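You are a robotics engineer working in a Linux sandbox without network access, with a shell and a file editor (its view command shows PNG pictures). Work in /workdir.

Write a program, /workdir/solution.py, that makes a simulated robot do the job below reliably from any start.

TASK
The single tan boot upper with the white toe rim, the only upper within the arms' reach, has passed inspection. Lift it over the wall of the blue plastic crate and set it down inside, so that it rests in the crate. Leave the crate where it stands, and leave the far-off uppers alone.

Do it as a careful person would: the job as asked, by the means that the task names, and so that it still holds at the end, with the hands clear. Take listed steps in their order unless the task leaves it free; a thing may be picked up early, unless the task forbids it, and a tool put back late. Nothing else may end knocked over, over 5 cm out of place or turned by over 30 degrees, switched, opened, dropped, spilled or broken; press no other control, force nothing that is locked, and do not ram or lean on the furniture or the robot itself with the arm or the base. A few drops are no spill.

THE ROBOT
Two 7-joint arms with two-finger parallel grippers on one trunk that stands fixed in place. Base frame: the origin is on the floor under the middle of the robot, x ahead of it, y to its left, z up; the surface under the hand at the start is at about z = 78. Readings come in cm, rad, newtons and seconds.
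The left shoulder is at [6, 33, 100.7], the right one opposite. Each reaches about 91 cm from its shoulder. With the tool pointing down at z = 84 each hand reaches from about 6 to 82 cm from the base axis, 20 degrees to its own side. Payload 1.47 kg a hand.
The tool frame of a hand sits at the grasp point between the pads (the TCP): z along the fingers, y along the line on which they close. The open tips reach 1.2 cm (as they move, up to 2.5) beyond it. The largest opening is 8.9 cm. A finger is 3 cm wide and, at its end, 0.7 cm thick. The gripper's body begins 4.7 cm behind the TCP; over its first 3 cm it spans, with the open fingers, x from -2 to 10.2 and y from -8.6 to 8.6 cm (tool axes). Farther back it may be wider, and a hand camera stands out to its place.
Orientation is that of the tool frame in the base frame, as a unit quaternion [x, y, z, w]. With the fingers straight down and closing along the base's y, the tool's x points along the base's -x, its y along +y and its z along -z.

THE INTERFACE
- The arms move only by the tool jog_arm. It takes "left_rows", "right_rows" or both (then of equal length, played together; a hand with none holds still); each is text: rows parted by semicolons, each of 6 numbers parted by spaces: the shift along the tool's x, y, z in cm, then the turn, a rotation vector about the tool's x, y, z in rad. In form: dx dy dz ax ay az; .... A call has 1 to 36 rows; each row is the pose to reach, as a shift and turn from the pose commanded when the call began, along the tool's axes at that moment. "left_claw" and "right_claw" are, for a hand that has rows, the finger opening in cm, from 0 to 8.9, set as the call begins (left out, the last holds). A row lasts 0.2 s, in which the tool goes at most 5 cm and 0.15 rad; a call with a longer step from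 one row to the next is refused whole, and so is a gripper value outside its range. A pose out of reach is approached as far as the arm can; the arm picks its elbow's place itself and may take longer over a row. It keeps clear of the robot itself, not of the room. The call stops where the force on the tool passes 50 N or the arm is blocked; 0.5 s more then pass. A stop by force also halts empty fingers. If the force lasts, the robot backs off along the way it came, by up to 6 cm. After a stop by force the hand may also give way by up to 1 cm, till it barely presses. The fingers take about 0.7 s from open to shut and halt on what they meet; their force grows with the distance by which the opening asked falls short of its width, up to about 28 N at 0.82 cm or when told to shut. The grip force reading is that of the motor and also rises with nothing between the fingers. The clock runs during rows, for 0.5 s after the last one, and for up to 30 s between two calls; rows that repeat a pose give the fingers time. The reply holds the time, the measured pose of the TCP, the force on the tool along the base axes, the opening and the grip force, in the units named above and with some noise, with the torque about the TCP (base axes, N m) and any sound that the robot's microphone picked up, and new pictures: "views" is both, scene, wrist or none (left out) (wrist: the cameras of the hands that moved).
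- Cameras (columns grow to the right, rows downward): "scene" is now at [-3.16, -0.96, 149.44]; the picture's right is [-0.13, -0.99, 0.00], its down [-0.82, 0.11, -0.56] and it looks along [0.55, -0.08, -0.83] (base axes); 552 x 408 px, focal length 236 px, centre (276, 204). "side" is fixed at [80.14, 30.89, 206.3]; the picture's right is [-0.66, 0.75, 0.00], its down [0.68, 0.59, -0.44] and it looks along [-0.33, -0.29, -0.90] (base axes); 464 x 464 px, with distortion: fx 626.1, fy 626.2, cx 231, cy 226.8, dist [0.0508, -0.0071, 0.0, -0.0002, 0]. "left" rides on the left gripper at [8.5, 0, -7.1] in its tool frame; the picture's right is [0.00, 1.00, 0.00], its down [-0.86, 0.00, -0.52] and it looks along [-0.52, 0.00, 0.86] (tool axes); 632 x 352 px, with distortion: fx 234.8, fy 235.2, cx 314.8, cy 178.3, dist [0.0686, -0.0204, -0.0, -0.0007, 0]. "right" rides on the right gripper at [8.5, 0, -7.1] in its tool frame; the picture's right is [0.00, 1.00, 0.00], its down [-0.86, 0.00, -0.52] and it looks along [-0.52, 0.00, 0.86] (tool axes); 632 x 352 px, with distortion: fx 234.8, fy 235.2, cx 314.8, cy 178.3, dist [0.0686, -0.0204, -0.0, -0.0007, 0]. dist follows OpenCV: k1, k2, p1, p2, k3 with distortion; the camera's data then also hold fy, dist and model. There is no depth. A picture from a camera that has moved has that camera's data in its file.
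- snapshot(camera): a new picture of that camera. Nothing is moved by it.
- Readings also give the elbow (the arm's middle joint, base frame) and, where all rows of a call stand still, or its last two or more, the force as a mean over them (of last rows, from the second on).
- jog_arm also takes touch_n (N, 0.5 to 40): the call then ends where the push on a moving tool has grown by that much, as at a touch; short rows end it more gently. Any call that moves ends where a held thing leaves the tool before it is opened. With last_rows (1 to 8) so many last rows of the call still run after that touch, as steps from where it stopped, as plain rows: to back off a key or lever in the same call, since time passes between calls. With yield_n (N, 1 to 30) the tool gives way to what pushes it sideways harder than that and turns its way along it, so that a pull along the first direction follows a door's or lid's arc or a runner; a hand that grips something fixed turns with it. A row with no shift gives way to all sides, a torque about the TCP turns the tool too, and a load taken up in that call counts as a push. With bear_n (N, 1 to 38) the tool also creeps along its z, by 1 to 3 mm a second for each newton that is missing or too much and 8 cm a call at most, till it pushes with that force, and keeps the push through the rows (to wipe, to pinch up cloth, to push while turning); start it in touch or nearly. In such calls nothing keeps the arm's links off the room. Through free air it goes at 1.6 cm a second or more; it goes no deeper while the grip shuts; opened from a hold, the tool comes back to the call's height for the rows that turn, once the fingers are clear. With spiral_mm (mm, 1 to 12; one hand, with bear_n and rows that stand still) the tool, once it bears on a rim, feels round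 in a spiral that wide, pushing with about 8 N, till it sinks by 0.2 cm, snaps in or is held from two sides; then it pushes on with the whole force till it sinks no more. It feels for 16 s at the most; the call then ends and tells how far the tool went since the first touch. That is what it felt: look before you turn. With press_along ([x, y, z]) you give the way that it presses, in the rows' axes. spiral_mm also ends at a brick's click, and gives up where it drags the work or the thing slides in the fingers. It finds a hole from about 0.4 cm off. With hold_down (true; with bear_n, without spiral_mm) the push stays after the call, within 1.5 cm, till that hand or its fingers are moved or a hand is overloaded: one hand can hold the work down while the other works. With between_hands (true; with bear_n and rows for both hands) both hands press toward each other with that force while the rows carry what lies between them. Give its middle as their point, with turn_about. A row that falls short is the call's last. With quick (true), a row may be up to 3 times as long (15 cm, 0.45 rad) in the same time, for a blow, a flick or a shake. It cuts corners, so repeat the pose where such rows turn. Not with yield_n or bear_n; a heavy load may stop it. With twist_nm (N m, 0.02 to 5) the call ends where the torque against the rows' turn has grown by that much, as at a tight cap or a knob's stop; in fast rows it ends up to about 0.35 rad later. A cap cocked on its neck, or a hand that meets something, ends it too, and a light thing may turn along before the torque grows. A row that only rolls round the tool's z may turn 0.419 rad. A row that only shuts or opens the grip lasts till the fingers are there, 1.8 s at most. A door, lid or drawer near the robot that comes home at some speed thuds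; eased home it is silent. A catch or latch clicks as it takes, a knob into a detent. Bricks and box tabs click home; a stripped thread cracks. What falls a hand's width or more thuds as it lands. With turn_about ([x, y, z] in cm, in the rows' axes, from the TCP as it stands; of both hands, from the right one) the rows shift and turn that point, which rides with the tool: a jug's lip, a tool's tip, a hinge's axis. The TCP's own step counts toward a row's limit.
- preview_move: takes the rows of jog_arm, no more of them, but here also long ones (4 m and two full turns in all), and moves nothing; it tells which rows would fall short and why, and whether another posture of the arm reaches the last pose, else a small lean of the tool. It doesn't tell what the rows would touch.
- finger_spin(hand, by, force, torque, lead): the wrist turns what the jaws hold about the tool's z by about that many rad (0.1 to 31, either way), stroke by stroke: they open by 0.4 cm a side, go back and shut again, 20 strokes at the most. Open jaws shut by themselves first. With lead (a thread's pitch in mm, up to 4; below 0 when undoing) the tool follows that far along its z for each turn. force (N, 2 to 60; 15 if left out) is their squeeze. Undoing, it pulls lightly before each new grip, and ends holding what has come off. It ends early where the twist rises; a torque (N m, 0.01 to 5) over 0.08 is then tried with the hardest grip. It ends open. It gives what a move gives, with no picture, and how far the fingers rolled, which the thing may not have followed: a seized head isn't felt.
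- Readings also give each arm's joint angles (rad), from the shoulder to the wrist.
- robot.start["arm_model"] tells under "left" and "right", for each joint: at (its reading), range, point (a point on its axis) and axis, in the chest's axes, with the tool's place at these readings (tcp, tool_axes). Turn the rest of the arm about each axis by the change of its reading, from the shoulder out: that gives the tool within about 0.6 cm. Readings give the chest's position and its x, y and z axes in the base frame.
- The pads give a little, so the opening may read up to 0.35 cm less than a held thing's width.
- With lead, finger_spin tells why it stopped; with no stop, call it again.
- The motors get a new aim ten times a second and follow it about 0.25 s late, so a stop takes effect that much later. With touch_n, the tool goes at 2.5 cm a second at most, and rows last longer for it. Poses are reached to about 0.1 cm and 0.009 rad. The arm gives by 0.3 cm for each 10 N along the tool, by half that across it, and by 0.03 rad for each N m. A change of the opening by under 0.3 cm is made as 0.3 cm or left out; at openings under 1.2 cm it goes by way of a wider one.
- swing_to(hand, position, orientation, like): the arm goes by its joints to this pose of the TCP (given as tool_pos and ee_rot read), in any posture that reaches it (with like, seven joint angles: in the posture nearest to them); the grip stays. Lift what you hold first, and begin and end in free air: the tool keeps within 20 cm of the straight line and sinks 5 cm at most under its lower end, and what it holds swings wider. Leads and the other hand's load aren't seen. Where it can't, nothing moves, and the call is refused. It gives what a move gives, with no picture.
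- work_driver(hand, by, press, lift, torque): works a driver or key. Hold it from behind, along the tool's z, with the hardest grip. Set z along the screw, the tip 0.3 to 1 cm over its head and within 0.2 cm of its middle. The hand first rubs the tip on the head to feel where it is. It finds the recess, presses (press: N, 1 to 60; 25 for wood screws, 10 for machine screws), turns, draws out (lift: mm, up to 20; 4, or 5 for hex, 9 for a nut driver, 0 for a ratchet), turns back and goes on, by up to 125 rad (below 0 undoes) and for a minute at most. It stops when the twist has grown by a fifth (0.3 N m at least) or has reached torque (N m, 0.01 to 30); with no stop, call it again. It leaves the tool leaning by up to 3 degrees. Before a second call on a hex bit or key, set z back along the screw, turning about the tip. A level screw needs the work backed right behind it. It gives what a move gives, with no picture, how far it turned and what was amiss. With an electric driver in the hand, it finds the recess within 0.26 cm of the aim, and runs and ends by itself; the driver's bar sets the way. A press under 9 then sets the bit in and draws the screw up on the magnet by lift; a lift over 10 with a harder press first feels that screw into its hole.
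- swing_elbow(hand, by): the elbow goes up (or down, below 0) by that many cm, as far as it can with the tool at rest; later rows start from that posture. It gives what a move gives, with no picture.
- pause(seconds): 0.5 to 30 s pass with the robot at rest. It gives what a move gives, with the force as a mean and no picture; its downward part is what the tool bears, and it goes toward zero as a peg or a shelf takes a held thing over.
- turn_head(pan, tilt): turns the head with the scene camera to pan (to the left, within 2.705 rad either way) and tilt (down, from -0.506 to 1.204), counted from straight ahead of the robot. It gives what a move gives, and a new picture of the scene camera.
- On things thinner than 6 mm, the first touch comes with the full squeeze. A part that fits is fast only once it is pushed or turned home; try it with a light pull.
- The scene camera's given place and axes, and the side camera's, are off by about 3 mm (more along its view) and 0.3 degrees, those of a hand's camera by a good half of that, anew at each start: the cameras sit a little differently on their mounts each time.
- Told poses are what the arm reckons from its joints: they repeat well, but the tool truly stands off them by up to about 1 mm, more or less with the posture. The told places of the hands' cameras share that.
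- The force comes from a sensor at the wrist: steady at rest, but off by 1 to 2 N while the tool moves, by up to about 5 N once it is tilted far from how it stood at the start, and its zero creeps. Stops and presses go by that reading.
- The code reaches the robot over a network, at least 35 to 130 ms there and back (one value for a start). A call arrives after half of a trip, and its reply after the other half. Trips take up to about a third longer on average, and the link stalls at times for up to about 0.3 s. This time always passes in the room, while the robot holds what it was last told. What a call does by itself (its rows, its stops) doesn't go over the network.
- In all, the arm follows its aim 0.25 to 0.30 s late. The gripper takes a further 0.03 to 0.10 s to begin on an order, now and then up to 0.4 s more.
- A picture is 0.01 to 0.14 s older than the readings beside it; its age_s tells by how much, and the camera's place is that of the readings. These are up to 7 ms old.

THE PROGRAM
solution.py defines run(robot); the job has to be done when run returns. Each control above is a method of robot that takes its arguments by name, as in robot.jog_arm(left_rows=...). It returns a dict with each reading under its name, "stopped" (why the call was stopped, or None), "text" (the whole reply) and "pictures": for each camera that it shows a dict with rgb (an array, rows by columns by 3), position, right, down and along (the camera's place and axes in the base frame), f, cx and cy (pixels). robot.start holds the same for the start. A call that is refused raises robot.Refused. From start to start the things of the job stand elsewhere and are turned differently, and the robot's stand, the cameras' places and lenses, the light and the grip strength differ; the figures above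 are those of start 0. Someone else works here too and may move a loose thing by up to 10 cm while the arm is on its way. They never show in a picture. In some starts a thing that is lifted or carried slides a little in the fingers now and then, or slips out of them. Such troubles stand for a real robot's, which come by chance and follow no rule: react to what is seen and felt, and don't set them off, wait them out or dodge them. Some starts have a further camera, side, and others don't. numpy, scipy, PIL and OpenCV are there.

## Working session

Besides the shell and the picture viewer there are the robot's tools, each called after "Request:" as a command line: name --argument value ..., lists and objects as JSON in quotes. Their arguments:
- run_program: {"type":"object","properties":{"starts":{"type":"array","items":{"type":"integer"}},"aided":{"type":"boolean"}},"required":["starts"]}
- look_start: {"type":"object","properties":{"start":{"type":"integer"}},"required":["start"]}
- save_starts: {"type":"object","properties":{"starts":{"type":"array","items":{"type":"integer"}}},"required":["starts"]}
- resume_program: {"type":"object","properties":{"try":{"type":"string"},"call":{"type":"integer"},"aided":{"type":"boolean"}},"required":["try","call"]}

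Start 0 reads:
t: 0.0
left_tool_pos: [38.72, 5.54, 105.6]
left_ee_rot: [0.0, 1.0, 0.0, 0.001]
left_contact_force: [0.0, 0.0, 0.0]
left_torque: [0.0, 0.0, 0.0]
left_opening: 8.87
left_finger_force: 0.0
left_joint angles: [0.641, -0.178, 0.054, 1.977, 0.009, 1.342, -2.452]
left_elbow: [5.79, 32.82, 130.52]
right_tool_pos: [39.52, -24.15, 109.95]
right_ee_rot: [0.001, 1.0, 0.0, 0.0]
right_contact_force: [0.0, 0.0, 0.0]
right_torque: [0.0, 0.0, 0.0]
right_opening: 8.87
right_finger_force: 0.0
right_joint angles: [1.517, -0.787, -0.798, 2.046, -0.536, 1.688, -2.32]
right_elbow: [8.8, -51.3, 123.99]
chest position: [-0.02, 0.02, 100.7]
chest axes: [[1.0, 0.0004, 0.0], [-0.0004, 1.0, 0.0], [0.0, 0.0, 1.0]]
head pan, tilt: [-0.134, 0.977]
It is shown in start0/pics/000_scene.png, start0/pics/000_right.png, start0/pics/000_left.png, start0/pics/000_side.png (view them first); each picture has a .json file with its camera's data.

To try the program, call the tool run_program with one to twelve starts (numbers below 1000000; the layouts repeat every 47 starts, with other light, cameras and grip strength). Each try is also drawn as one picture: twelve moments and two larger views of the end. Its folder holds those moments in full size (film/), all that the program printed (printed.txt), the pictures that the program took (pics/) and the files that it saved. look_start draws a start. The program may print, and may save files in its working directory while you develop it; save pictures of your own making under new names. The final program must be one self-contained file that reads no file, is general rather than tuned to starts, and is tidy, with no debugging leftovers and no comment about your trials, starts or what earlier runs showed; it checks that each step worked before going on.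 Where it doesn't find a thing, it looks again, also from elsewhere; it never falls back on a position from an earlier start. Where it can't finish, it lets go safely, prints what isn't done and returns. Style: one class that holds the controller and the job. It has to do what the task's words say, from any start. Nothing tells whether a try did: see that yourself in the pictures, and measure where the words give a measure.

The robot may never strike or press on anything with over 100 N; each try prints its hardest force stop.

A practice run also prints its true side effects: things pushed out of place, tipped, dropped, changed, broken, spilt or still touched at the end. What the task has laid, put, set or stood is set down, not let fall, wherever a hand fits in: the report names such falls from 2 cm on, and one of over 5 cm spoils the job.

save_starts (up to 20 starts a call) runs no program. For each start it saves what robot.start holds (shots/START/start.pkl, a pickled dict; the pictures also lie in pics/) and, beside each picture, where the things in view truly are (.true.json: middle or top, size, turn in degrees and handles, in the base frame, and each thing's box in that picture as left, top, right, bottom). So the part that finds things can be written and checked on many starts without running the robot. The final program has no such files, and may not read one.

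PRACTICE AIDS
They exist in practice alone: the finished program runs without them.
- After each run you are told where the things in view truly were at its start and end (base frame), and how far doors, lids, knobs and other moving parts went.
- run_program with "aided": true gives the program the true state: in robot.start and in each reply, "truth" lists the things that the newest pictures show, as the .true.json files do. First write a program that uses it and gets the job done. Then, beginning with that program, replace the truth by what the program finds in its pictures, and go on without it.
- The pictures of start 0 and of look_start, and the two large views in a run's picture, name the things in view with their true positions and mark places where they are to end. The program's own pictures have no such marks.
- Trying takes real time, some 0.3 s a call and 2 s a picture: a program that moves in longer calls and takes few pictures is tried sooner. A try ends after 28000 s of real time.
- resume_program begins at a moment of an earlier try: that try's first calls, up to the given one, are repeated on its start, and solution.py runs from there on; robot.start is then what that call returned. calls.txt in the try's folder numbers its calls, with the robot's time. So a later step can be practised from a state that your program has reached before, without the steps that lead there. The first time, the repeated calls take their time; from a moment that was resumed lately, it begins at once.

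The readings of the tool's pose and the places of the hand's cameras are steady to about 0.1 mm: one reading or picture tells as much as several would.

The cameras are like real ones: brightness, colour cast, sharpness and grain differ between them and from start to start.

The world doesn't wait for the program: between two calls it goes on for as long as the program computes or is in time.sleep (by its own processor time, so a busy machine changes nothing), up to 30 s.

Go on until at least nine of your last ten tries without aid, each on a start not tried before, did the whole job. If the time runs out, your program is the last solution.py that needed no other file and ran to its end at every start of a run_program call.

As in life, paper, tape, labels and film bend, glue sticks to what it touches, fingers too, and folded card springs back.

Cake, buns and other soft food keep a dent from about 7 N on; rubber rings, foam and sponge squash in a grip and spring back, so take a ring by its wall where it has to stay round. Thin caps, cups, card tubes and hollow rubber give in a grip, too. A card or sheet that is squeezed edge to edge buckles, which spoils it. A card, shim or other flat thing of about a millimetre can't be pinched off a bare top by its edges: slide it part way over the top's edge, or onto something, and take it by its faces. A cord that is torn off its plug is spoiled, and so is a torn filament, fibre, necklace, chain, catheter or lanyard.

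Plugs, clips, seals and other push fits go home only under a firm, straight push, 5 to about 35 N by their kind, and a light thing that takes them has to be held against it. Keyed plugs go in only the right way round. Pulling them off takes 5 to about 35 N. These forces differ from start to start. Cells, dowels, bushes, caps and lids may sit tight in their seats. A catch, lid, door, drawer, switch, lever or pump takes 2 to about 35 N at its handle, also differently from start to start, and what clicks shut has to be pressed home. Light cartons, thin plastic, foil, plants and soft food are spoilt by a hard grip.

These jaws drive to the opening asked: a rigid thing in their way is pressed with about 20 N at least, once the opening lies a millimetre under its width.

```bash
cd /workdir; ls -la . start0 start0/pics; cat start0/pics/*.json; nproc; python3 -V
```

```text
.:
total 16
drwxr-xr-x  4 agent agent 4096 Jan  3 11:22 .
drwxr-xr-x 22 root  root  4096 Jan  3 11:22 ..
drwxr-xr-x  2 agent agent 4096 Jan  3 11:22 pics
drwxr-xr-x  3 agent agent 4096 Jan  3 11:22 start0

start0:
total 12
drwxr-xr-x 3 agent agent 4096 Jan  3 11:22 .
drwxr-xr-x 4 agent agent 4096 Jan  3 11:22 ..
drwxr-xr-x 2 agent agent 4096 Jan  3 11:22 pics

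start0/pics:
total 1256
drwxr-xr-x 2 agent agent   4096 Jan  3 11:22 .
drwxr-xr-x 3 agent agent   4096 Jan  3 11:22 ..
-rw-r--r-- 1 agent agent    268 Jan  1  1970 000_left.json
-rw-r--r-- 1 agent agent 313965 Jan  1  1970 000_left.png
-rw-r--r-- 1 agent agent    272 Jan  1  1970 000_right.json
-rw-r--r-- 1 agent agent 304398 Jan  1  1970 000_right.png
-rw-r--r-- 1 agent agent    196 Jan  1  1970 000_scene.json
-rw-r--r-- 1 agent agent 296581 Jan  1  1970 000_scene.png
-rw-r--r-- 1 agent agent    271 Jan  1  1970 000_side.json
-rw-r--r-- 1 agent agent 337215 Jan  1  1970 000_side.png
{"position": [30.25, 5.61, 112.53], "right": [0.0008, 1.0, -0.0012], "down": [0.8555, -0.0, 0.5178], "along": [0.5178, -0.0015, -0.8555], "f": 234.8, "cx": 314.8, "cy": 178.3, "fy": 235.2, "dist": [0.0686, -0.0204, -0.0, -0.0007, 0], "model": "radial", "age_s": 0.029}{"position": [30.83, -24.04, 116.98], "right": [0.0015, 1.0, -0.0014], "down": [0.8562, -0.0005, 0.5167], "along": [0.5167, -0.002, -0.8562], "f": 234.8, "cx": 314.8, "cy": 178.3, "fy": 235.2, "dist": [0.0686, -0.0204, -0.0, -0.0007, 0], "model": "radial", "age_s": 0.034}{"position": [-3.16, -0.96, 149.44], "right": [-0.1341, -0.991, 0.0], "down": [-0.8213, 0.1112, -0.5596], "along": [0.5545, -0.0751, -0.8288], "f": 236.3, "cx": 276.0, "cy": 204.0, "age_s": 0.039}{"position": [80.14, 30.89, 206.3], "right": [-0.6567, 0.7542, 0.0], "down": [0.6769, 0.5894, -0.4409], "along": [-0.3325, -0.2895, -0.8976], "f": 626.1, "cx": 231.0, "cy": 226.8, "fy": 626.2, "dist": [0.0508, -0.0071, 0.0, -0.0002, 0], "model": "radial", "age_s": 0.089}2
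Python 3.13.15
```

View /workdir/start0/pics/000_scene.png

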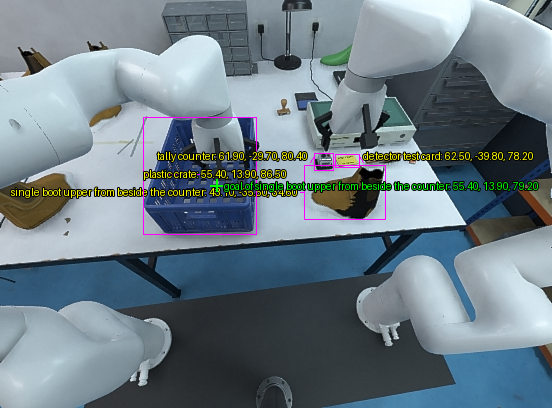

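View /workdir/start0/pics/000_right.png

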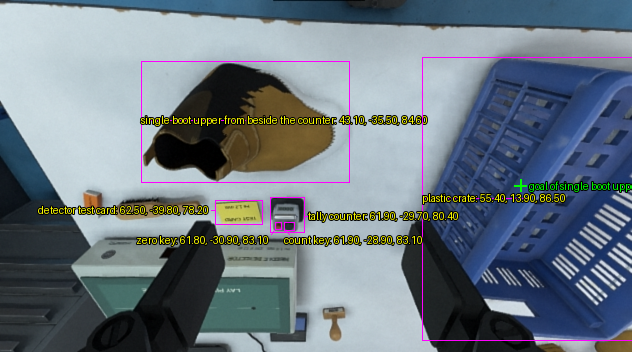

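View /workdir/start0/pics/000_left.png

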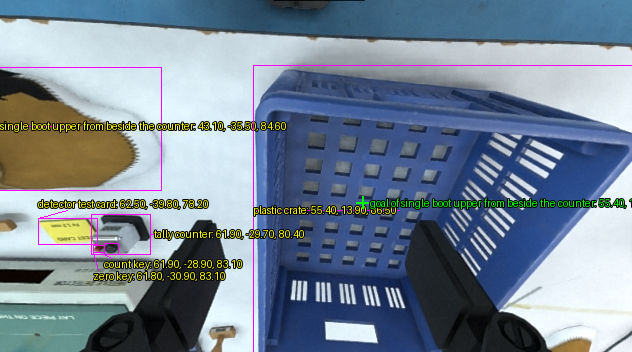

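View /workdir/start0/pics/000_side.png

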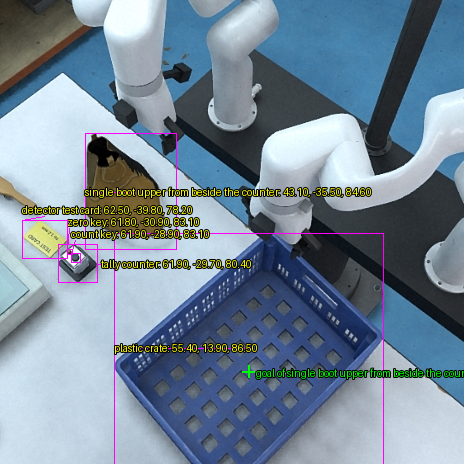

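Request:
save_starts --starts '[0,1,2,3,4,5,6,7,8,9,10,11,12,13,14,15,16,17,18,19]'

```text
shots/0: start.pkl, pics/000_scene.true.json, pics/000_right.true.json, pics/000_left.true.json, pics/000_side.true.json
shots/1: start.pkl, pics/000_scene.true.json, pics/000_right.true.json, pics/000_left.true.json, pics/000_side.true.json
shots/2: start.pkl, pics/000_scene.true.json, pics/000_right.true.json, pics/000_left.true.json, pics/000_side.true.json
shots/3: start.pkl, pics/000_scene.true.json, pics/000_right.true.json, pics/000_left.true.json, pics/000_side.true.json
shots/4: start.pkl, pics/000_scene.true.json, pics/000_right.true.json, pics/000_left.true.json, pics/000_side.true.json
shots/5: start.pkl, pics/000_scene.true.json, pics/000_right.true.json, pics/000_left.true.json, pics/000_side.true.json
shots/6: start.pkl, pics/000_scene.true.json, pics/000_right.true.json, pics/000_left.true.json, pics/000_side.true.json
shots/7: start.pkl, pics/000_scene.true.json, pics/000_right.true.json, pics/000_left.true.json, pics/000_side.true.json
shots/8: start.pkl, pics/000_scene.true.json, pics/000_right.true.json, pics/000_left.true.json, pics/000_side.true.json
shots/9: start.pkl, pics/000_scene.true.json, pics/000_right.true.json, pics/000_left.true.json, pics/000_side.true.json
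shots/10: start.pkl, pics/000_scene.true.json, pics/000_right.true.json, pics/000_left.true.json, pics/000_side.true.json
shots/11: start.pkl, pics/000_scene.true.json, pics/000_right.true.json, pics/000_left.true.json, pics/000_side.true.json
shots/12: start.pkl, pics/000_scene.true.json, pics/000_right.true.json, pics/000_left.true.json, pics/000_side.true.json
shots/13: start.pkl, pics/000_scene.true.json, pics/000_right.true.json, pics/000_left.true.json, pics/000_side.true.json
shots/14: start.pkl, pics/000_scene.true.json, pics/000_right.true.json, pics/000_left.true.json, pics/000_side.true.json
shots/15: start.pkl, pics/000_scene.true.json, pics/000_right.true.json, pics/000_left.true.json, pics/000_side.true.json
shots/16: start.pkl, pics/000_scene.true.json, pics/000_right.true.json, pics/000_left.true.json, pics/000_side.true.json
shots/17: start.pkl, pics/000_scene.true.json, pics/000_right.true.json, pics/000_left.true.json, pics/000_side.true.json
shots/18: start.pkl, pics/000_scene.true.json, pics/000_right.true.json, pics/000_left.true.json, pics/000_side.true.json
shots/19: start.pkl, pics/000_scene.true.json, pics/000_right.true.json, pics/000_left.true.json, pics/000_side.true.json
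```

```bash
cd /workdir; ls shots shots/0 shots/0/pics; cat shots/0/pics/*scene.true.json; python3 -c "
import pickle
d=pickle.load(open('shots/0/start.pkl','rb'))
for k,v in d.items():
    if k!='pictures': print(k,':',v)
print({k:list(v) for k,v in d['pictures'].items()})
"; pip list 2>/dev/null
```

```text
shots:
0
1
10
11
12
13
14
15
16
17
18
19
2
3
4
5
6
7
8
9

shots/0:
pics
start.pkl

shots/0/pics:
000_left.json
000_left.png
000_left.true.json
000_right.json
000_right.png
000_right.true.json
000_scene.json
000_scene.png
000_scene.true.json
000_side.json
000_side.png
000_side.true.json
{"time_s": 0.0, "things": [{"name": "single boot upper from beside the counter", "centre": [43.1, -35.5, 84.6], "corners": [[52.1, -27.9, 78.1], [42.6, -18.8, 78.1], [34.8, -37.6, 78.1], [44.5, -44.6, 78.1]], "top_z": 95.6, "box": [304, 165, 385, 219]}, {"name": "pass crate", "top": [55.4, 13.9, 79.2], "size": [36.2, 26.2], "yaw": 174.0}, {"name": "plastic crate", "centre": [55.4, 13.9, 86.5], "size": [40.0, 30.0, 17.0], "yaw": 174.0, "tilt": 0, "foot_top_z": [78.0, 95.0], "handles": [[74.8, 11.9, 93.5], [36.0, 16.0, 93.5]], "box": [143, 117, 256, 234]}, {"name": "count key", "centre": [61.9, -28.9, 83.1], "handles": [[61.9, -28.9, 83.6]], "moves": "slides", "axis": [0.0, 0.0, -1.0], "now": -0.0, "shut_open": [0.0, 0.5]}, {"name": "zero key", "centre": [61.8, -30.9, 83.1], "handles": [[61.8, -30.9, 83.6]], "moves": "slides", "axis": [0.0, 0.0, -1.0], "now": -0.0, "shut_open": [0.0, 0.5]}, {"name": "tally counter", "centre": [61.9, -29.7, 80.4], "size": [6.8, 6.0, 4.8], "yaw": -92.0, "tilt": 0, "foot_top_z": [78.0, 82.8], "box": [314, 153, 333, 170]}, {"name": "detector test card", "centre": [62.5, -39.8, 78.2], "size": [8.5, 5.4, 0.5], "yaw": -86.0, "tilt": 0, "foot_top_z": [78.0, 78.5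], "box": [335, 154, 359, 167]}]}stopped : None
text : t: 0.0
left_tool_pos: [38.72, 5.54, 105.6]
left_ee_rot: [0.0, 1.0, 0.0, 0.001]
left_contact_force: [0.0, 0.0, 0.0]
left_torque: [0.0, 0.0, 0.0]
left_opening: 8.87
left_finger_force: 0.0
left_joint angles: [0.641, -0.178, 0.054, 1.977, 0.009, 1.342, -2.452]
left_elbow: [5.79, 32.82, 130.52]
right_tool_pos: [39.52, -24.15, 109.95]
right_ee_rot: [0.001, 1.0, 0.0, 0.0]
right_contact_force: [0.0, 0.0, 0.0]
right_torque: [0.0, 0.0, 0.0]
right_opening: 8.87
right_finger_force: 0.0
right_joint angles: [1.517, -0.787, -0.798, 2.046, -0.536, 1.688, -2.32]
right_elbow: [8.8, -51.3, 123.99]
chest position: [-0.02, 0.02, 100.7]
chest axes: [[1.0, 0.0004, 0.0], [-0.0004, 1.0, 0.0], [0.0, 0.0, 1.0]]
head pan, tilt: [-0.134, 0.977]
t : 0.0
left_tool_pos : [38.72, 5.54, 105.6]
left_ee_rot : [0.0, 1.0, 0.0, 0.001]
left_contact_force : [0.0, 0.0, 0.0]
left_torque : [0.0, 0.0, 0.0]
left_opening : 8.87
left_finger_force : 0.0
left_joint angles : [0.641, -0.178, 0.054, 1.977, 0.009, 1.342, -2.452]
left_elbow : [5.79, 32.82, 130.52]
right_tool_pos : [39.52, -24.15, 109.95]
right_ee_rot : [0.001, 1.0, 0.0, 0.0]
right_contact_force : [0.0, 0.0, 0.0]
right_torque : [0.0, 0.0, 0.0]
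right_opening : 8.87
right_finger_force : 0.0
right_joint angles : [1.517, -0.787, -0.798, 2.046, -0.536, 1.688, -2.32]
right_elbow : [8.8, -51.3, 123.99]
chest position : [-0.02, 0.02, 100.7]
chest axes : [[1.0, 0.0004, 0.0], [-0.0004, 1.0, 0.0], [0.0, 0.0, 1.0]]
head pan, tilt : [-0.134, 0.977]
arm_model : {'left': {'at': [0.63984, -0.17802, 0.05358, 1.97659, 0.0089, 1.34163, -2.45201], 'range': [[-3.05433, 3.05433], [-2.02458, 2.05949], [-3.05433, 3.05433], [-0.05236, 3.15905], [-3.05433, 3.05433], [-1.65806, 3.10669], [-3.05433, 3.05433]], 'point': [[6.0, 33.0, 0.0], [6.0, 33.0, 0.0], [1.84, 36.1, 28.84], [5.81, 32.79, 29.77], [32.84, 10.37, 29.57], [32.84, 10.37, 29.57], [38.71, 5.53, 19.88]], 'axis': [[0.0, 0.0, -1.0], [0.597, 0.8022, 0.0], [0.142, -0.1057, -0.9842], [0.6385, 0.7696, 0.0095], [-0.7511, 0.6203, 0.2261], [0.6369, 0.7709, 0.0009], [-0.0014, 0.0, 1.0]], 'slides': [False, False, False, False, False, False, False], 'tcp': [38.73, 5.53, 4.9], 'tool_axes': [[-1.0, 0.0009, -0.0014], [0.0009, 1.0, 0.0], [0.0014, 0.0, -1.0]]}, 'right': {'at': [1.51721, -0.78679, -0.79779, 2.04465, -0.53582, 1.68843, -2.31919], 'range': [[-3.05433, 3.05433], [-2.02458, 2.05949], [-3.05433, 3.05433], [-0.05236, 3.15905], [-3.05433, 3.05433], [-1.65806, 3.10669], [-3.05433, 3.05433]], 'point': [[6.0, -33.0, 0.0], [6.0, -33.0, 0.0], [4.89, -53.72, 20.69], [8.78, -51.33, 23.29], [34.32, -29.71, 33.93], [34.32, -29.71, 33.93], [39.5, -24.15, 24.23]], 'axis': [[0.0, 0.0, 1.0], [-0.9986, 0.0535, 0.0], [-0.0379, -0.707, 0.7062], [-0.6702, 0.5421, 0.5069], [0.6768, 0.7267, 0.1176], [-0.7318, 0.6816, -0.0001], [0.0002, 0.0001, -1.0]], 'slides': [False, False, False, False, False, False, False], 'tcp': [39.51, -24.15, 9.25], 'tool_axes': [[-1.0, 0.0015, -0.0002], [0.0015, 1.0, 0.0001], [0.0002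, 0.0001, -1.0]]}}
{'scene': ['position', 'right', 'down', 'along', 'f', 'cx', 'cy', 'age_s', 'rgb'], 'right': ['position', 'right', 'down', 'along', 'f', 'cx', 'cy', 'fy', 'dist', 'model', 'age_s', 'rgb'], 'left': ['position', 'right', 'down', 'along', 'f', 'cx', 'cy', 'fy', 'dist', 'model', 'age_s', 'rgb'], 'side': ['position', 'right', 'down', 'along', 'f', 'cx', 'cy', 'fy', 'dist', 'model', 'age_s', 'rgb']}
```

Request:
save_starts --starts '[20,21,22,23,24,25,26,27,28,29,30,31]'

```text
shots/20: start.pkl, pics/000_scene.true.json, pics/000_right.true.json, pics/000_left.true.json, pics/000_side.true.json
shots/21: start.pkl, pics/000_scene.true.json, pics/000_right.true.json, pics/000_left.true.json, pics/000_side.true.json
shots/22: start.pkl, pics/000_scene.true.json, pics/000_right.true.json, pics/000_left.true.json, pics/000_side.true.json
shots/23: start.pkl, pics/000_scene.true.json, pics/000_right.true.json, pics/000_left.true.json, pics/000_side.true.json
shots/24: start.pkl, pics/000_scene.true.json, pics/000_right.true.json, pics/000_left.true.json, pics/000_side.true.json
shots/25: start.pkl, pics/000_scene.true.json, pics/000_right.true.json, pics/000_left.true.json, pics/000_side.true.json
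shots/26: start.pkl, pics/000_scene.true.json, pics/000_right.true.json, pics/000_left.true.json, pics/000_side.true.json
shots/27: start.pkl, pics/000_scene.true.json, pics/000_right.true.json, pics/000_left.true.json, pics/000_side.true.json
shots/28: start.pkl, pics/000_scene.true.json, pics/000_right.true.json, pics/000_left.true.json, pics/000_side.true.json
shots/29: start.pkl, pics/000_scene.true.json, pics/000_right.true.json, pics/000_left.true.json, pics/000_side.true.json
shots/30: start.pkl, pics/000_scene.true.json, pics/000_right.true.json, pics/000_left.true.json, pics/000_side.true.json
shots/31: start.pkl, pics/000_scene.true.json, pics/000_right.true.json, pics/000_left.true.json, pics/000_side.true.json
```

```bash
cd /workdir; cat > info.py <<'E'
import pickle,json,glob,numpy as np
for s in range(47):
    try: d=pickle.load(open(f'shots/{s}/start.pkl','rb'))
    except: continue
    th={}
    for f in glob.glob(f'shots/{s}/pics/*.true.json'):
        for t in json.load(open(f))['things']: th[t['name']]=t
    b=[t for n,t in th.items() if 'upper' in n]
    c=th['plastic crate']
    print(s,d['left_tool_pos'],d['right_tool_pos'],d['head pan, tilt'],list(d['pictures'])[3:],d['chest position'])
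    for t in b: print('    B',t['name'][:12],{k:v for k,v in t.items() if k not in('name','box')})
    print('    C',c['centre'],c['size'],c['yaw'], [n for n in th if n not in ('plastic crate','pass crate','count key','zero key','tally counter','detector test card') and 'upper' not in n], th.get('tally counter',{}).get('centre'))
E
python3 info.py; python3 -c "
import cv2,scipy,numpy;print(cv2.__version__,scipy.__version__,numpy.__version__)
import matplotlib"
```

```text
0 [38.72, 5.54, 105.6] [39.52, -24.15, 109.95] [-0.134, 0.977] ['side'] [-0.02, 0.02, 100.7]
    B single boot  {'centre': [43.1, -35.5, 84.6], 'corners': [[52.1, -27.9, 78.1], [42.6, -18.8, 78.1], [34.8, -37.6, 78.1], [44.5, -44.6, 78.1]], 'top_z': 95.6}
    C [55.4, 13.9, 86.5] [40.0, 30.0, 17.0] 174.0 [] [61.9, -29.7, 80.4]
1 [37.29, 11.97, 110.25] [41.21, -21.07, 108.67] [-0.148, 1.03] ['side'] [0.01, -0.01, 100.72]
    B single boot  {'centre': [48.3, -31.7, 84.6], 'corners': [[57.5, -24.3, 78.1], [48.3, -14.9, 78.1], [39.9, -33.5, 78.1], [49.5, -40.7, 78.1]], 'top_z': 95.6}
    C [63.8, 20.6, 86.5] [40.0, 30.0, 17.0] -162.0 [] [67.2, -26.4, 80.4]
4.12.0 1.16.1 2.3.5Traceback (most recent call last):
  File "/workdir/info.py", line 9, in <module>
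    c=th['plastic crate']
      ~~^^^^^^^^^^^^^^^^^
KeyError: 'plastic crate'
Traceback (most recent call last):
  File "<string>", line 3, in <module>
    import matplotlib
ModuleNotFoundError: No module named 'matplotlib'
```

```bash
cd /workdir; cat > info.py <<'E'
import pickle,json,glob,numpy as np
for s in range(47):
    try: d=pickle.load(open(f'shots/{s}/start.pkl','rb'))
    except: continue
    th={}
    for f in glob.glob(f'shots/{s}/pics/*.true.json'):
        for t in json.load(open(f))['things']: th[t['name']]=t
    print(s,d['left_tool_pos'],d['right_tool_pos'],d['head pan, tilt'],list(d['pictures'])[3:],d['chest position'])
    for n,t in th.items():
        if n in ('pass crate','count key','zero key','detector test card'): continue
        print('    ',n[:22],{k:v for k,v in t.items() if k not in('name','box','handles','tilt','foot_top_z')})
E
python3 info.py
```

```text
0 [38.72, 5.54, 105.6] [39.52, -24.15, 109.95] [-0.134, 0.977] ['side'] [-0.02, 0.02, 100.7]
     single boot upper from {'centre': [43.1, -35.5, 84.6], 'corners': [[52.1, -27.9, 78.1], [42.6, -18.8, 78.1], [34.8, -37.6, 78.1], [44.5, -44.6, 78.1]], 'top_z': 95.6}
     plastic crate {'centre': [55.4, 13.9, 86.5], 'size': [40.0, 30.0, 17.0], 'yaw': 174.0}
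     tally counter {'centre': [61.9, -29.7, 80.4], 'size': [6.8, 6.0, 4.8], 'yaw': -92.0}
1 [37.29, 11.97, 110.25] [41.21, -21.07, 108.67] [-0.148, 1.03] ['side'] [0.01, -0.01, 100.72]
     single boot upper from {'centre': [48.3, -31.7, 84.6], 'corners': [[57.5, -24.3, 78.1], [48.3, -14.9, 78.1], [39.9, -33.5, 78.1], [49.5, -40.7, 78.1]], 'top_z': 95.6}
     plastic crate {'centre': [63.8, 20.6, 86.5], 'size': [40.0, 30.0, 17.0], 'yaw': -162.0}
     tally counter {'centre': [67.2, -26.4, 80.4], 'size': [6.8, 6.0, 4.8], 'yaw': -94.0}
2 [38.18, 8.56, 111.42] [34.89, -17.76, 110.66] [-0.147, 0.827] ['side'] [-0.0, -0.0, 100.69]
     single boot upper from {'centre': [48.8, -30.3, 84.6], 'corners': [[57.0, -21.9, 78.1], [46.8, -13.7, 78.1], [40.7, -33.2, 78.1], [51.0, -39.2, 78.1]], 'top_z': 95.6}
     tally counter {'centre': [67.0, -22.9, 80.4], 'size': [6.8, 6.0, 4.8], 'yaw': -87.0}
3 [38.32, 7.94, 110.99] [43.36, -31.19, 104.06] [-0.318, 0.757] ['side'] [0.0, -0.01, 100.71]
     single boot upper from {'centre': [50.5, -33.1, 84.6], 'corners': [[59.6, -25.7, 78.1], [50.5, -16.3, 78.1], [42.1, -35.0, 78.1], [51.7, -42.1, 78.1]], 'top_z': 95.6}
     tally counter {'centre': [69.4, -27.7, 80.4], 'size': [6.8, 6.0, 4.8], 'yaw': -94.0}
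     suede brush {'centre': [66.9, -52.2, 79.4], 'size': [16.0, 3.2, 2.8], 'yaw': -86.0}
     plastic crate {'centre': [72.5, 11.0, 86.5], 'size': [40.0, 30.0, 17.0], 'yaw': -78.0}
4 [38.41, 7.69, 108.45] [40.43, -22.49, 104.12] [-0.377, 0.761] ['side'] [0.01, -0.01, 100.71]
     single boot upper from {'centre': [46.9, -32.7, 84.6], 'corners': [[56.4, -25.8, 78.1], [47.7, -16.0, 78.1], [38.4, -34.2, 78.1], [47.6, -41.8, 78.1]], 'top_z': 95.6}
     tally counter {'centre': [66.0, -28.3, 80.4], 'size': [6.8, 6.0, 4.8], 'yaw': -96.0}
5 [43.2, 16.61, 103.73] [40.33, -22.64, 107.31] [-0.065, 0.979] ['side'] [0.0, 0.01, 100.69]
     single boot upper from {'centre': [44.1, -28.5, 84.6], 'corners': [[53.1, -20.9, 78.1], [43.6, -11.8, 78.1], [35.8, -30.6, 78.1], [45.6, -37.5, 78.1]], 'top_z': 95.6}
     plastic crate {'centre': [71.6, 20.7, 86.5], 'size': [40.0, 30.0, 17.0], 'yaw': 68.0}
     tally counter {'centre': [62.9, -22.7, 80.4], 'size': [6.8, 6.0, 4.8], 'yaw': -92.0}
     suede brush {'centre': [61.0, -47.2, 79.4], 'size': [16.0, 3.2, 2.8], 'yaw': -84.0}
6 [45.54, 21.57, 104.19] [43.41, -32.97, 104.22] [0.134, 0.89] ['side'] [0.01, -0.0, 100.69]
     single boot upper from {'centre': [46.0, -30.8, 84.6], 'corners': [[54.8, -23.1, 78.1], [45.3, -14.1, 78.1], [37.7, -33.1, 78.1], [47.5, -39.9, 78.1]], 'top_z': 95.6}
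     plastic crate {'centre': [50.5, 30.8, 86.5], 'size': [40.0, 30.0, 17.0], 'yaw': -15.0}
     tally counter {'centre': [64.6, -24.8, 80.4], 'size': [6.8, 6.0, 4.8], 'yaw': -91.0}
     suede brush {'centre': [63.1, -49.3, 79.4], 'size': [16.0, 3.2, 2.8], 'yaw': -83.0}
     eraser {'centre': [63.2, -62.3, 78.6], 'size': [6.2, 2.2, 1.2], 'yaw': -21.0}
7 [39.39, 24.44, 105.95] [43.64, -15.44, 103.78] [0.133, 1.014] ['side'] [-0.0, -0.02, 100.69]
     single boot upper from {'centre': [45.6, -27.9, 84.6], 'corners': [[53.9, -19.5, 78.1], [43.7, -11.2, 78.1], [37.4, -30.7, 78.1], [47.7, -36.8, 78.1]], 'top_z': 95.6}
     plastic crate {'centre': [57.4, 33.8, 86.5], 'size': [40.0, 30.0, 17.0], 'yaw': -73.0}
     tally counter {'centre': [63.8, -20.6, 80.4], 'size': [6.8, 6.0, 4.8], 'yaw': -87.0}
     suede brush {'centre': [63.9, -45.1, 79.4], 'size': [16.0, 3.2, 2.8], 'yaw': -79.0}
8 [46.06, 27.0, 101.43] [36.59, -13.74, 109.73] [-0.024, 1.051] ['side'] [-0.0, -0.03, 100.7]
     single boot upper from {'centre': [46.8, -24.3, 84.6], 'corners': [[55.2, -16.1, 78.1], [45.2, -7.6, 78.1], [38.6, -26.9, 78.1], [48.7, -33.2, 78.1]], 'top_z': 95.6}
     plastic crate {'centre': [65.6, 33.6, 86.5], 'size': [40.0, 30.0, 17.0], 'yaw': 172.0}
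     tally counter {'centre': [65.1, -17.3, 80.4], 'size': [6.8, 6.0, 4.8], 'yaw': -89.0}
9 [37.93, 9.79, 107.3] [40.71, -22.02, 109.55] [-0.023, 0.775] ['side'] [0.0, -0.01, 100.68]
     single boot upper from {'centre': [52.4, -26.8, 84.6], 'corners': [[60.9, -18.7, 78.1], [51.1, -10.1, 78.1], [44.2, -29.3, 78.1], [54.2, -35.7, 78.1]], 'top_z': 95.6}
     plastic crate {'centre': [68.8, 9.7, 86.5], 'size': [40.0, 30.0, 17.0], 'yaw': -31.0}
     tally counter {'centre': [70.8, -20.1, 80.4], 'size': [6.8, 6.0, 4.8], 'yaw': -89.0}
10 [37.92, 9.56, 107.89] [57.92, -32.18, 101.39] [-0.089, 0.737] ['side'] [0.02, 0.02, 100.71]
     single boot upper from {'centre': [50.7, -28.9, 84.6], 'corners': [[59.8, -21.5, 78.1], [50.6, -12.2, 78.1], [42.3, -30.8, 78.1], [51.9, -38.0, 78.1]], 'top_z': 95.6}
     tally counter {'centre': [69.5, -23.6, 80.4], 'size': [6.8, 6.0, 4.8], 'yaw': -94.0}
     suede brush {'centre': [67.1, -48.0, 79.4], 'size': [16.0, 3.2, 2.8], 'yaw': -86.0}
     plastic crate {'centre': [62.3, 6.4, 86.5], 'size': [40.0, 30.0, 17.0], 'yaw': -29.0}
     detector power key {'centre': [75.9, -59.0, 82.9], 'moves': 'slides', 'axis': [1.0, -0.06, 0.0], 'now': -0.0, 'shut_open': [0.0, 0.2]}
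     eraser {'centre': [66.7, -61.0, 78.6], 'size': [6.2, 2.2, 1.2], 'yaw': -24.0}
     needle detector {'centre': [88.8, -43.8, 82.1], 'size': [42.0, 24.0, 8.2], 'yaw': -94.0}
11 [39.07, 24.77, 109.99] [43.48, -15.91, 105.51] [0.0, 0.902] ['side'] [0.02, -0.01, 100.7]
     single boot upper from {'centre': [56.5, -20.1, 84.6], 'corners': [[64.2, -11.3, 78.1], [53.5, -3.6, 78.1], [48.5, -23.4, 78.1], [59.2, -28.8, 78.1]], 'top_z': 95.6}
     plastic crate {'centre': [57.5, 26.8, 86.5], 'size': [40.0, 30.0, 17.0], 'yaw': 95.0}
     tally counter {'centre': [74.1, -11.6, 80.4], 'size': [6.8, 6.0, 4.8], 'yaw': -84.0}
12 [35.88, 15.76, 108.86] [43.94, -14.43, 104.15] [-0.082, 1.012] ['side'] [-0.01, 0.01, 100.71]
     single boot upper from {'centre': [49.7, -27.6, 84.6], 'corners': [[57.4, -18.7, 78.1], [46.7, -11.1, 78.1], [41.8, -31.0, 78.1], [52.5, -36.3, 78.1]], 'top_z': 95.6}
     plastic crate {'centre': [54.9, 25.4, 86.5], 'size': [40.0, 30.0, 17.0], 'yaw': -122.0}
     tally counter {'centre': [67.4, -19.1, 80.4], 'size': [6.8, 6.0, 4.8], 'yaw': -83.0}
13 [41.68, 20.15, 107.16] [54.94, -32.98, 109.62] [-0.126, 1.012] ['side'] [-0.01, 0.01, 100.69]
     single boot upper from {'centre': [49.7, -23.1, 84.6], 'corners': [[57.5, -14.4, 78.1], [47.0, -6.6, 78.1], [41.7, -26.3, 78.1], [52.2, -31.9, 78.1]], 'top_z': 95.6}
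     plastic crate {'centre': [50.5, 20.9, 86.5], 'size': [40.0, 30.0, 17.0], 'yaw': -158.0}
     suede brush {'centre': [68.8, -39.5, 79.4], 'size': [16.0, 3.2, 2.8], 'yaw': -77.0}
     tally counter {'centre': [67.5, -14.9, 80.4], 'size': [6.8, 6.0, 4.8], 'yaw': -85.0}
     detector power key {'centre': [79.3, -49.0, 82.9], 'moves': 'slides', 'axis': [1.0, 0.09, 0.0], 'now': -0.0, 'shut_open': [0.0, 0.2]}
     eraser {'centre': [70.5, -52.3, 78.6], 'size': [6.2, 2.2, 1.2], 'yaw': -15.0}
     needle detector {'centre': [89.7, -31.9, 82.1], 'size': [42.0, 24.0, 8.2], 'yaw': -85.0}
14 [38.85, 4.71, 106.26] [38.23, -26.11, 107.04] [-0.246, 1.035] ['side'] [-0.01, -0.01, 100.69]
     single boot upper from {'centre': [44.8, -36.2, 84.6], 'corners': [[54.3, -29.2, 78.1], [45.6, -19.4, 78.1], [36.4, -37.6, 78.1], [45.6, -45.3, 78.1]], 'top_z': 95.6}
     plastic crate {'centre': [67.5, 1.7, 86.5], 'size': [40.0, 30.0, 17.0], 'yaw': 125.0}
     tally counter {'centre': [64.0, -31.8, 80.4], 'size': [6.8, 6.0, 4.8], 'yaw': -96.0}
15 [44.41, 12.95, 104.19] [53.59, -32.49, 102.09] [-0.08, 0.932] ['side'] [0.0, -0.0, 100.7]
     single boot upper from {'centre': [43.2, -34.1, 84.6], 'corners': [[52.3, -26.7, 78.1], [43.1, -17.4, 78.1], [34.8, -36.1, 78.1], [44.4, -43.2, 78.1]], 'top_z': 95.6}
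     plastic crate {'centre': [52.9, 20.7, 86.5], 'size': [40.0, 30.0, 17.0], 'yaw': -91.0}
     tally counter {'centre': [62.1, -28.8, 80.4], 'size': [6.8, 6.0, 4.8], 'yaw': -93.0}
     suede brush {'centre': [59.6, -53.2, 79.4], 'size': [16.0, 3.2, 2.8], 'yaw': -85.0}
     needle detector {'centre': [81.4, -49.0, 82.1], 'size': [42.0, 24.0, 8.2], 'yaw': -93.0}
     detector power key {'centre': [68.5, -64.2, 82.9], 'moves': 'slides', 'axis': [1.0, -0.06, 0.0], 'now': -0.0, 'shut_open': [0.0, 0.2]}
     eraser {'centre': [59.3, -66.2, 78.6], 'size': [6.2, 2.2, 1.2], 'yaw': -23.0}
16 [40.93, 21.61, 104.58] [43.36, -33.03, 104.7] [0.148, 0.866] ['side'] [0.01, -0.02, 100.68]
     single boot upper from {'centre': [47.1, -21.9, 84.6], 'corners': [[54.9, -13.1, 78.1], [44.3, -5.4, 78.1], [39.1, -25.2, 78.1], [49.7, -30.7, 78.1]], 'top_z': 95.6}
     plastic crate {'centre': [54.4, 25.3, 86.5], 'size': [40.0, 30.0, 17.0], 'yaw': -27.0}
     suede brush {'centre': [66.3, -38.1, 79.4], 'size': [16.0, 3.2, 2.8], 'yaw': -76.0}
     tally counter {'centre': [64.8, -13.6, 80.4], 'size': [6.8, 6.0, 4.8], 'yaw': -84.0}
     eraser {'centre': [68.1, -51.0, 78.6], 'size': [6.2, 2.2, 1.2], 'yaw': -14.0}
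     detector power key {'centre': [76.8, -47.6, 82.9], 'moves': 'slides', 'axis': [0.99, 0.1, 0.0], 'now': -0.0, 'shut_open': [0.0, 0.2]}
17 [36.67, 13.78, 111.95] [46.1, -20.59, 103.15] [-0.089, 1.023] ['side'] [-0.01, 0.01, 100.7]
     single boot upper from {'centre': [44.6, -29.8, 84.6], 'corners': [[53.4, -22.0, 78.1], [43.8, -13.0, 78.1], [36.3, -32.0, 78.1], [46.2, -38.8, 78.1]], 'top_z': 95.6}
     tally counter {'centre': [63.2, -23.6, 80.4], 'size': [6.8, 6.0, 4.8], 'yaw': -91.0}
     suede brush {'centre': [61.8, -48.1, 79.4], 'size': [16.0, 3.2, 2.8], 'yaw': -83.0}
     plastic crate {'centre': [67.1, 23.3, 86.5], 'size': [40.0, 30.0, 17.0], 'yaw': -42.0}
18 [44.05, 14.17, 102.84] [41.42, -20.58, 102.0] [-0.042, 0.754] ['side'] [-0.01, 0.01, 100.7]
     single boot upper from {'centre': [50.4, -29.0, 84.6], 'corners': [[58.9, -20.9, 78.1], [49.0, -12.3, 78.1], [42.2, -31.6, 78.1], [52.3, -38.0, 78.1]], 'top_z': 95.6}
     plastic crate {'centre': [73.1, 10.0, 86.5], 'size': [40.0, 30.0, 17.0], 'yaw': 87.0}
     tally counter {'centre': [68.8, -22.2, 80.4], 'size': [6.8, 6.0, 4.8], 'yaw': -89.0}
     suede brush {'centre': [68.2, -46.8, 79.4], 'size': [16.0, 3.2, 2.8], 'yaw': -81.0}
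19 [43.56, 15.63, 104.99] [43.21, -16.64, 101.88] [0.07, 0.815] ['side'] [-0.0, 0.01, 100.69]
     single boot upper from {'centre': [52.1, -29.5, 84.6], 'corners': [[59.8, -20.6, 78.1], [49.2, -13.0, 78.1], [44.1, -32.8, 78.1], [54.8, -38.2, 78.1]], 'top_z': 95.6}
     tally counter {'centre': [69.8, -21.0, 80.4], 'size': [6.8, 6.0, 4.8], 'yaw': -84.0}
     plastic crate {'centre': [71.1, 25.5, 86.5], 'size': [40.0, 30.0, 17.0], 'yaw': -103.0}
20 [46.15, 3.0, 99.28] [44.56, -37.03, 104.83] [-0.183, 0.696] ['side'] [-0.0, 0.02, 100.7]
     single boot upper from {'centre': [46.3, -36.6, 84.6], 'corners': [[55.6, -29.4, 78.1], [46.6, -19.9, 78.1], [37.9, -38.3, 78.1], [47.3, -45.7, 78.1]], 'top_z': 95.6}
     tally counter {'centre': [65.3, -31.8, 80.4], 'size': [6.8, 6.0, 4.8], 'yaw': -95.0}
     plastic crate {'centre': [77.3, 1.7, 86.5], 'size': [40.0, 30.0, 17.0], 'yaw': -82.0}
     suede brush {'centre': [62.2, -56.1, 79.4], 'size': [16.0, 3.2, 2.8], 'yaw': -87.0}
     eraser {'centre': [61.6, -69.1, 78.6], 'size': [6.2, 2.2, 1.2], 'yaw': -25.0}
21 [42.56, 18.22, 107.19] [41.09, -21.3, 103.37] [0.017, 0.838] ['side'] [0.01, -0.01, 100.71]
     single boot upper from {'centre': [46.3, -32.7, 84.6], 'corners': [[55.5, -25.5, 78.1], [46.5, -16.0, 78.1], [37.9, -34.5, 78.1], [47.3, -41.8, 78.1]], 'top_z': 95.6}
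     plastic crate {'centre': [62.3, 22.7, 86.5], 'size': [40.0, 30.0, 17.0], 'yaw': 157.0}
     tally counter {'centre': [65.3, -27.7, 80.4], 'size': [6.8, 6.0, 4.8], 'yaw': -95.0}
22 [37.04, 12.66, 109.95] [46.82, -29.01, 103.38] [-0.066, 0.977] ['side'] [0.0, 0.01, 100.69]
     single boot upper from {'centre': [53.3, -27.7, 84.6], 'corners': [[61.4, -19.2, 78.1], [51.1, -11.1, 78.1], [45.2, -30.7, 78.1], [55.6, -36.6, 78.1]], 'top_z': 95.6}
     tally counter {'centre': [71.3, -20.1, 80.4], 'size': [6.8, 6.0, 4.8], 'yaw': -86.0}
     suede brush {'centre': [71.9, -44.6, 79.4], 'size': [16.0, 3.2, 2.8], 'yaw': -78.0}
23 [43.04, 17.03, 103.54] [41.07, -21.37, 104.65] [-0.033, 0.885] ['side'] [-0.0, 0.01, 100.71]
     single boot upper from {'centre': [47.6, -28.2, 84.6], 'corners': [[55.3, -19.4, 78.1], [44.7, -11.7, 78.1], [39.6, -31.5, 78.1], [50.3, -36.9, 78.1]], 'top_z': 95.6}
     plastic crate {'centre': [58.7, 26.4, 86.5], 'size': [40.0, 30.0, 17.0], 'yaw': 66.0}
     tally counter {'centre': [65.3, -19.8, 80.4], 'size': [6.8, 6.0, 4.8], 'yaw': -84.0}
     suede brush {'centre': [66.9, -44.3, 79.4], 'size': [16.0, 3.2, 2.8], 'yaw': -76.0}
24 [45.01, 10.69, 102.76] [38.27, -26.1, 109.2] [-0.051, 0.744] ['side'] [0.01, 0.01, 100.69]
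     single boot upper from {'centre': [46.4, -35.0, 84.6], 'corners': [[55.7, -27.9, 78.1], [46.8, -18.3, 78.1], [37.9, -36.7, 78.1], [47.3, -44.1, 78.1]], 'top_z': 95.6}
     plastic crate {'centre': [62.0, 12.4, 86.5], 'size': [40.0, 30.0, 17.0], 'yaw': 113.0}
     tally counter {'centre': [65.4, -30.2, 80.4], 'size': [6.8, 6.0, 4.8], 'yaw': -95.0}
25 [46.17, 3.37, 102.11] [38.58, -30.44, 108.85] [-0.248, 0.915] ['side'] [0.0, -0.02, 100.7]
     single boot upper from {'centre': [49.8, -32.3, 84.6], 'corners': [[58.6, -24.6, 78.1], [49.1, -15.6, 78.1], [41.5, -34.5, 78.1], [51.3, -41.3, 78.1]], 'top_z': 95.6}
     plastic crate {'centre': [66.5, -0.3, 86.5], 'size': [40.0, 30.0, 17.0], 'yaw': 1.0}
     tally counter {'centre': [68.5, -26.3, 80.4], 'size': [6.8, 6.0, 4.8], 'yaw': -92.0}
26 [37.23, 12.15, 111.42] [66.52, -32.98, 96.64] [0.009, 0.819] ['side'] [0.02, 0.01, 100.68]
     single boot upper from {'centre': [48.7, -26.0, 84.6], 'corners': [[56.4, -17.1, 78.1], [45.7, -9.5, 78.1], [40.8, -29.3, 78.1], [51.4, -34.7, 78.1]], 'top_z': 95.6}
     suede brush {'centre': [68.1, -41.9, 79.4], 'size': [16.0, 3.2, 2.8], 'yaw': -75.0}
     tally counter {'centre': [66.3, -17.4, 80.4], 'size': [6.8, 6.0, 4.8], 'yaw': -83.0}
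     detector power key {'centre': [78.8, -51.2, 82.9], 'moves': 'slides', 'axis': [0.99, 0.11, 0.0], 'now': -0.0, 'shut_open': [0.0, 0.2]}
     needle detector {'centre': [88.9, -34.0, 82.1], 'size': [42.0, 24.0, 8.2], 'yaw': -83.0}
     eraser {'centre': [70.1, -54.7, 78.6], 'size': [6.2, 2.2, 1.2], 'yaw': -13.0}
     plastic crate {'centre': [48.6, 21.9, 86.5], 'size': [40.0, 30.0, 17.0], 'yaw': 2.0}
27 [46.32, 0.05, 110.78] [37.3, -27.41, 111.05] [-0.178, 0.922] ['side'] [-0.01, 0.01, 100.7]
     single boot upper from {'centre': [42.8, -38.5, 84.6], 'corners': [[52.1, -31.4, 78.1], [43.2, -21.8, 78.1], [34.4, -40.2, 78.1], [43.8, -47.6, 78.1]], 'top_z': 95.6}
     plastic crate {'centre': [64.1, 4.0, 86.5], 'size': [40.0, 30.0, 17.0], 'yaw': -127.0}
     tally counter {'centre': [61.8, -33.7, 80.4], 'size': [6.8, 6.0, 4.8], 'yaw': -95.0}
28 [38.0, 9.42, 107.22] [42.14, -19.07, 108.57] [-0.14, 1.082] ['side'] [0.01, -0.0, 100.71]
     single boot upper from {'centre': [47.2, -27.3, 84.6], 'corners': [[56.2, -19.8, 78.1], [46.8, -10.6, 78.1], [38.8, -29.4, 78.1], [48.5, -36.4, 78.1]], 'top_z': 95.6}
     tally counter {'centre': [66.0, -21.7, 80.4], 'size': [6.8, 6.0, 4.8], 'yaw': -93.0}
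     plastic crate {'centre': [69.3, 15.0, 86.5], 'size': [40.0, 30.0, 17.0], 'yaw': -113.0}
29 [38.56, 6.8, 108.91] [50.28, -27.39, 101.6] [-0.005, 0.684] ['side'] [-0.0, 0.0, 100.68]
     single boot upper from {'centre': [48.9, -31.7, 84.6], 'corners': [[58.3, -24.6, 78.1], [49.4, -15.0, 78.1], [40.5, -33.3, 78.1], [49.8, -40.8, 78.1]], 'top_z': 95.6}
     tally counter {'centre': [67.9, -27.0, 80.4], 'size': [6.8, 6.0, 4.8], 'yaw': -95.0}
     plastic crate {'centre': [53.2, 13.7, 86.5], 'size': [40.0, 30.0, 17.0], 'yaw': -95.0}
     suede brush {'centre': [64.7, -51.3, 79.4], 'size': [16.0, 3.2, 2.8], 'yaw': -87.0}
30 [44.95, 19.48, 104.48] [42.4, -18.55, 103.08] [-0.065, 0.775] ['side'] [0.02, -0.01, 100.71]
     single boot upper from {'centre': [49.7, -26.1, 84.6], 'corners': [[57.5, -17.2, 78.1], [46.9, -9.5, 78.1], [41.8, -29.3, 78.1], [52.4, -34.8, 78.1]], 'top_z': 95.6}
     plastic crate {'centre': [59.7, 21.7, 86.5], 'size': [40.0, 30.0, 17.0], 'yaw': 10.0}
     tally counter {'centre': [67.5, -17.7, 80.4], 'size': [6.8, 6.0, 4.8], 'yaw': -84.0}
     suede brush {'centre': [69.0, -42.2, 79.4], 'size': [16.0, 3.2, 2.8], 'yaw': -76.0}
31 [45.59, 27.84, 103.46] [45.22, -9.69, 103.76] [0.178, 0.895] ['side'] [0.0, 0.01, 100.71]
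     single boot upper from {'centre': [55.3, -19.6, 84.6], 'corners': [[62.9, -10.7, 78.1], [52.2, -3.1, 78.1], [47.4, -23.0, 78.1], [58.0, -28.3, 78.1]], 'top_z': 95.6}
     plastic crate {'centre': [73.5, 31.2, 86.5], 'size': [40.0, 30.0, 17.0], 'yaw': -39.0}
     tally counter {'centre': [72.9, -11.0, 80.4], 'size': [6.8, 6.0, 4.8], 'yaw': -83.0}
```

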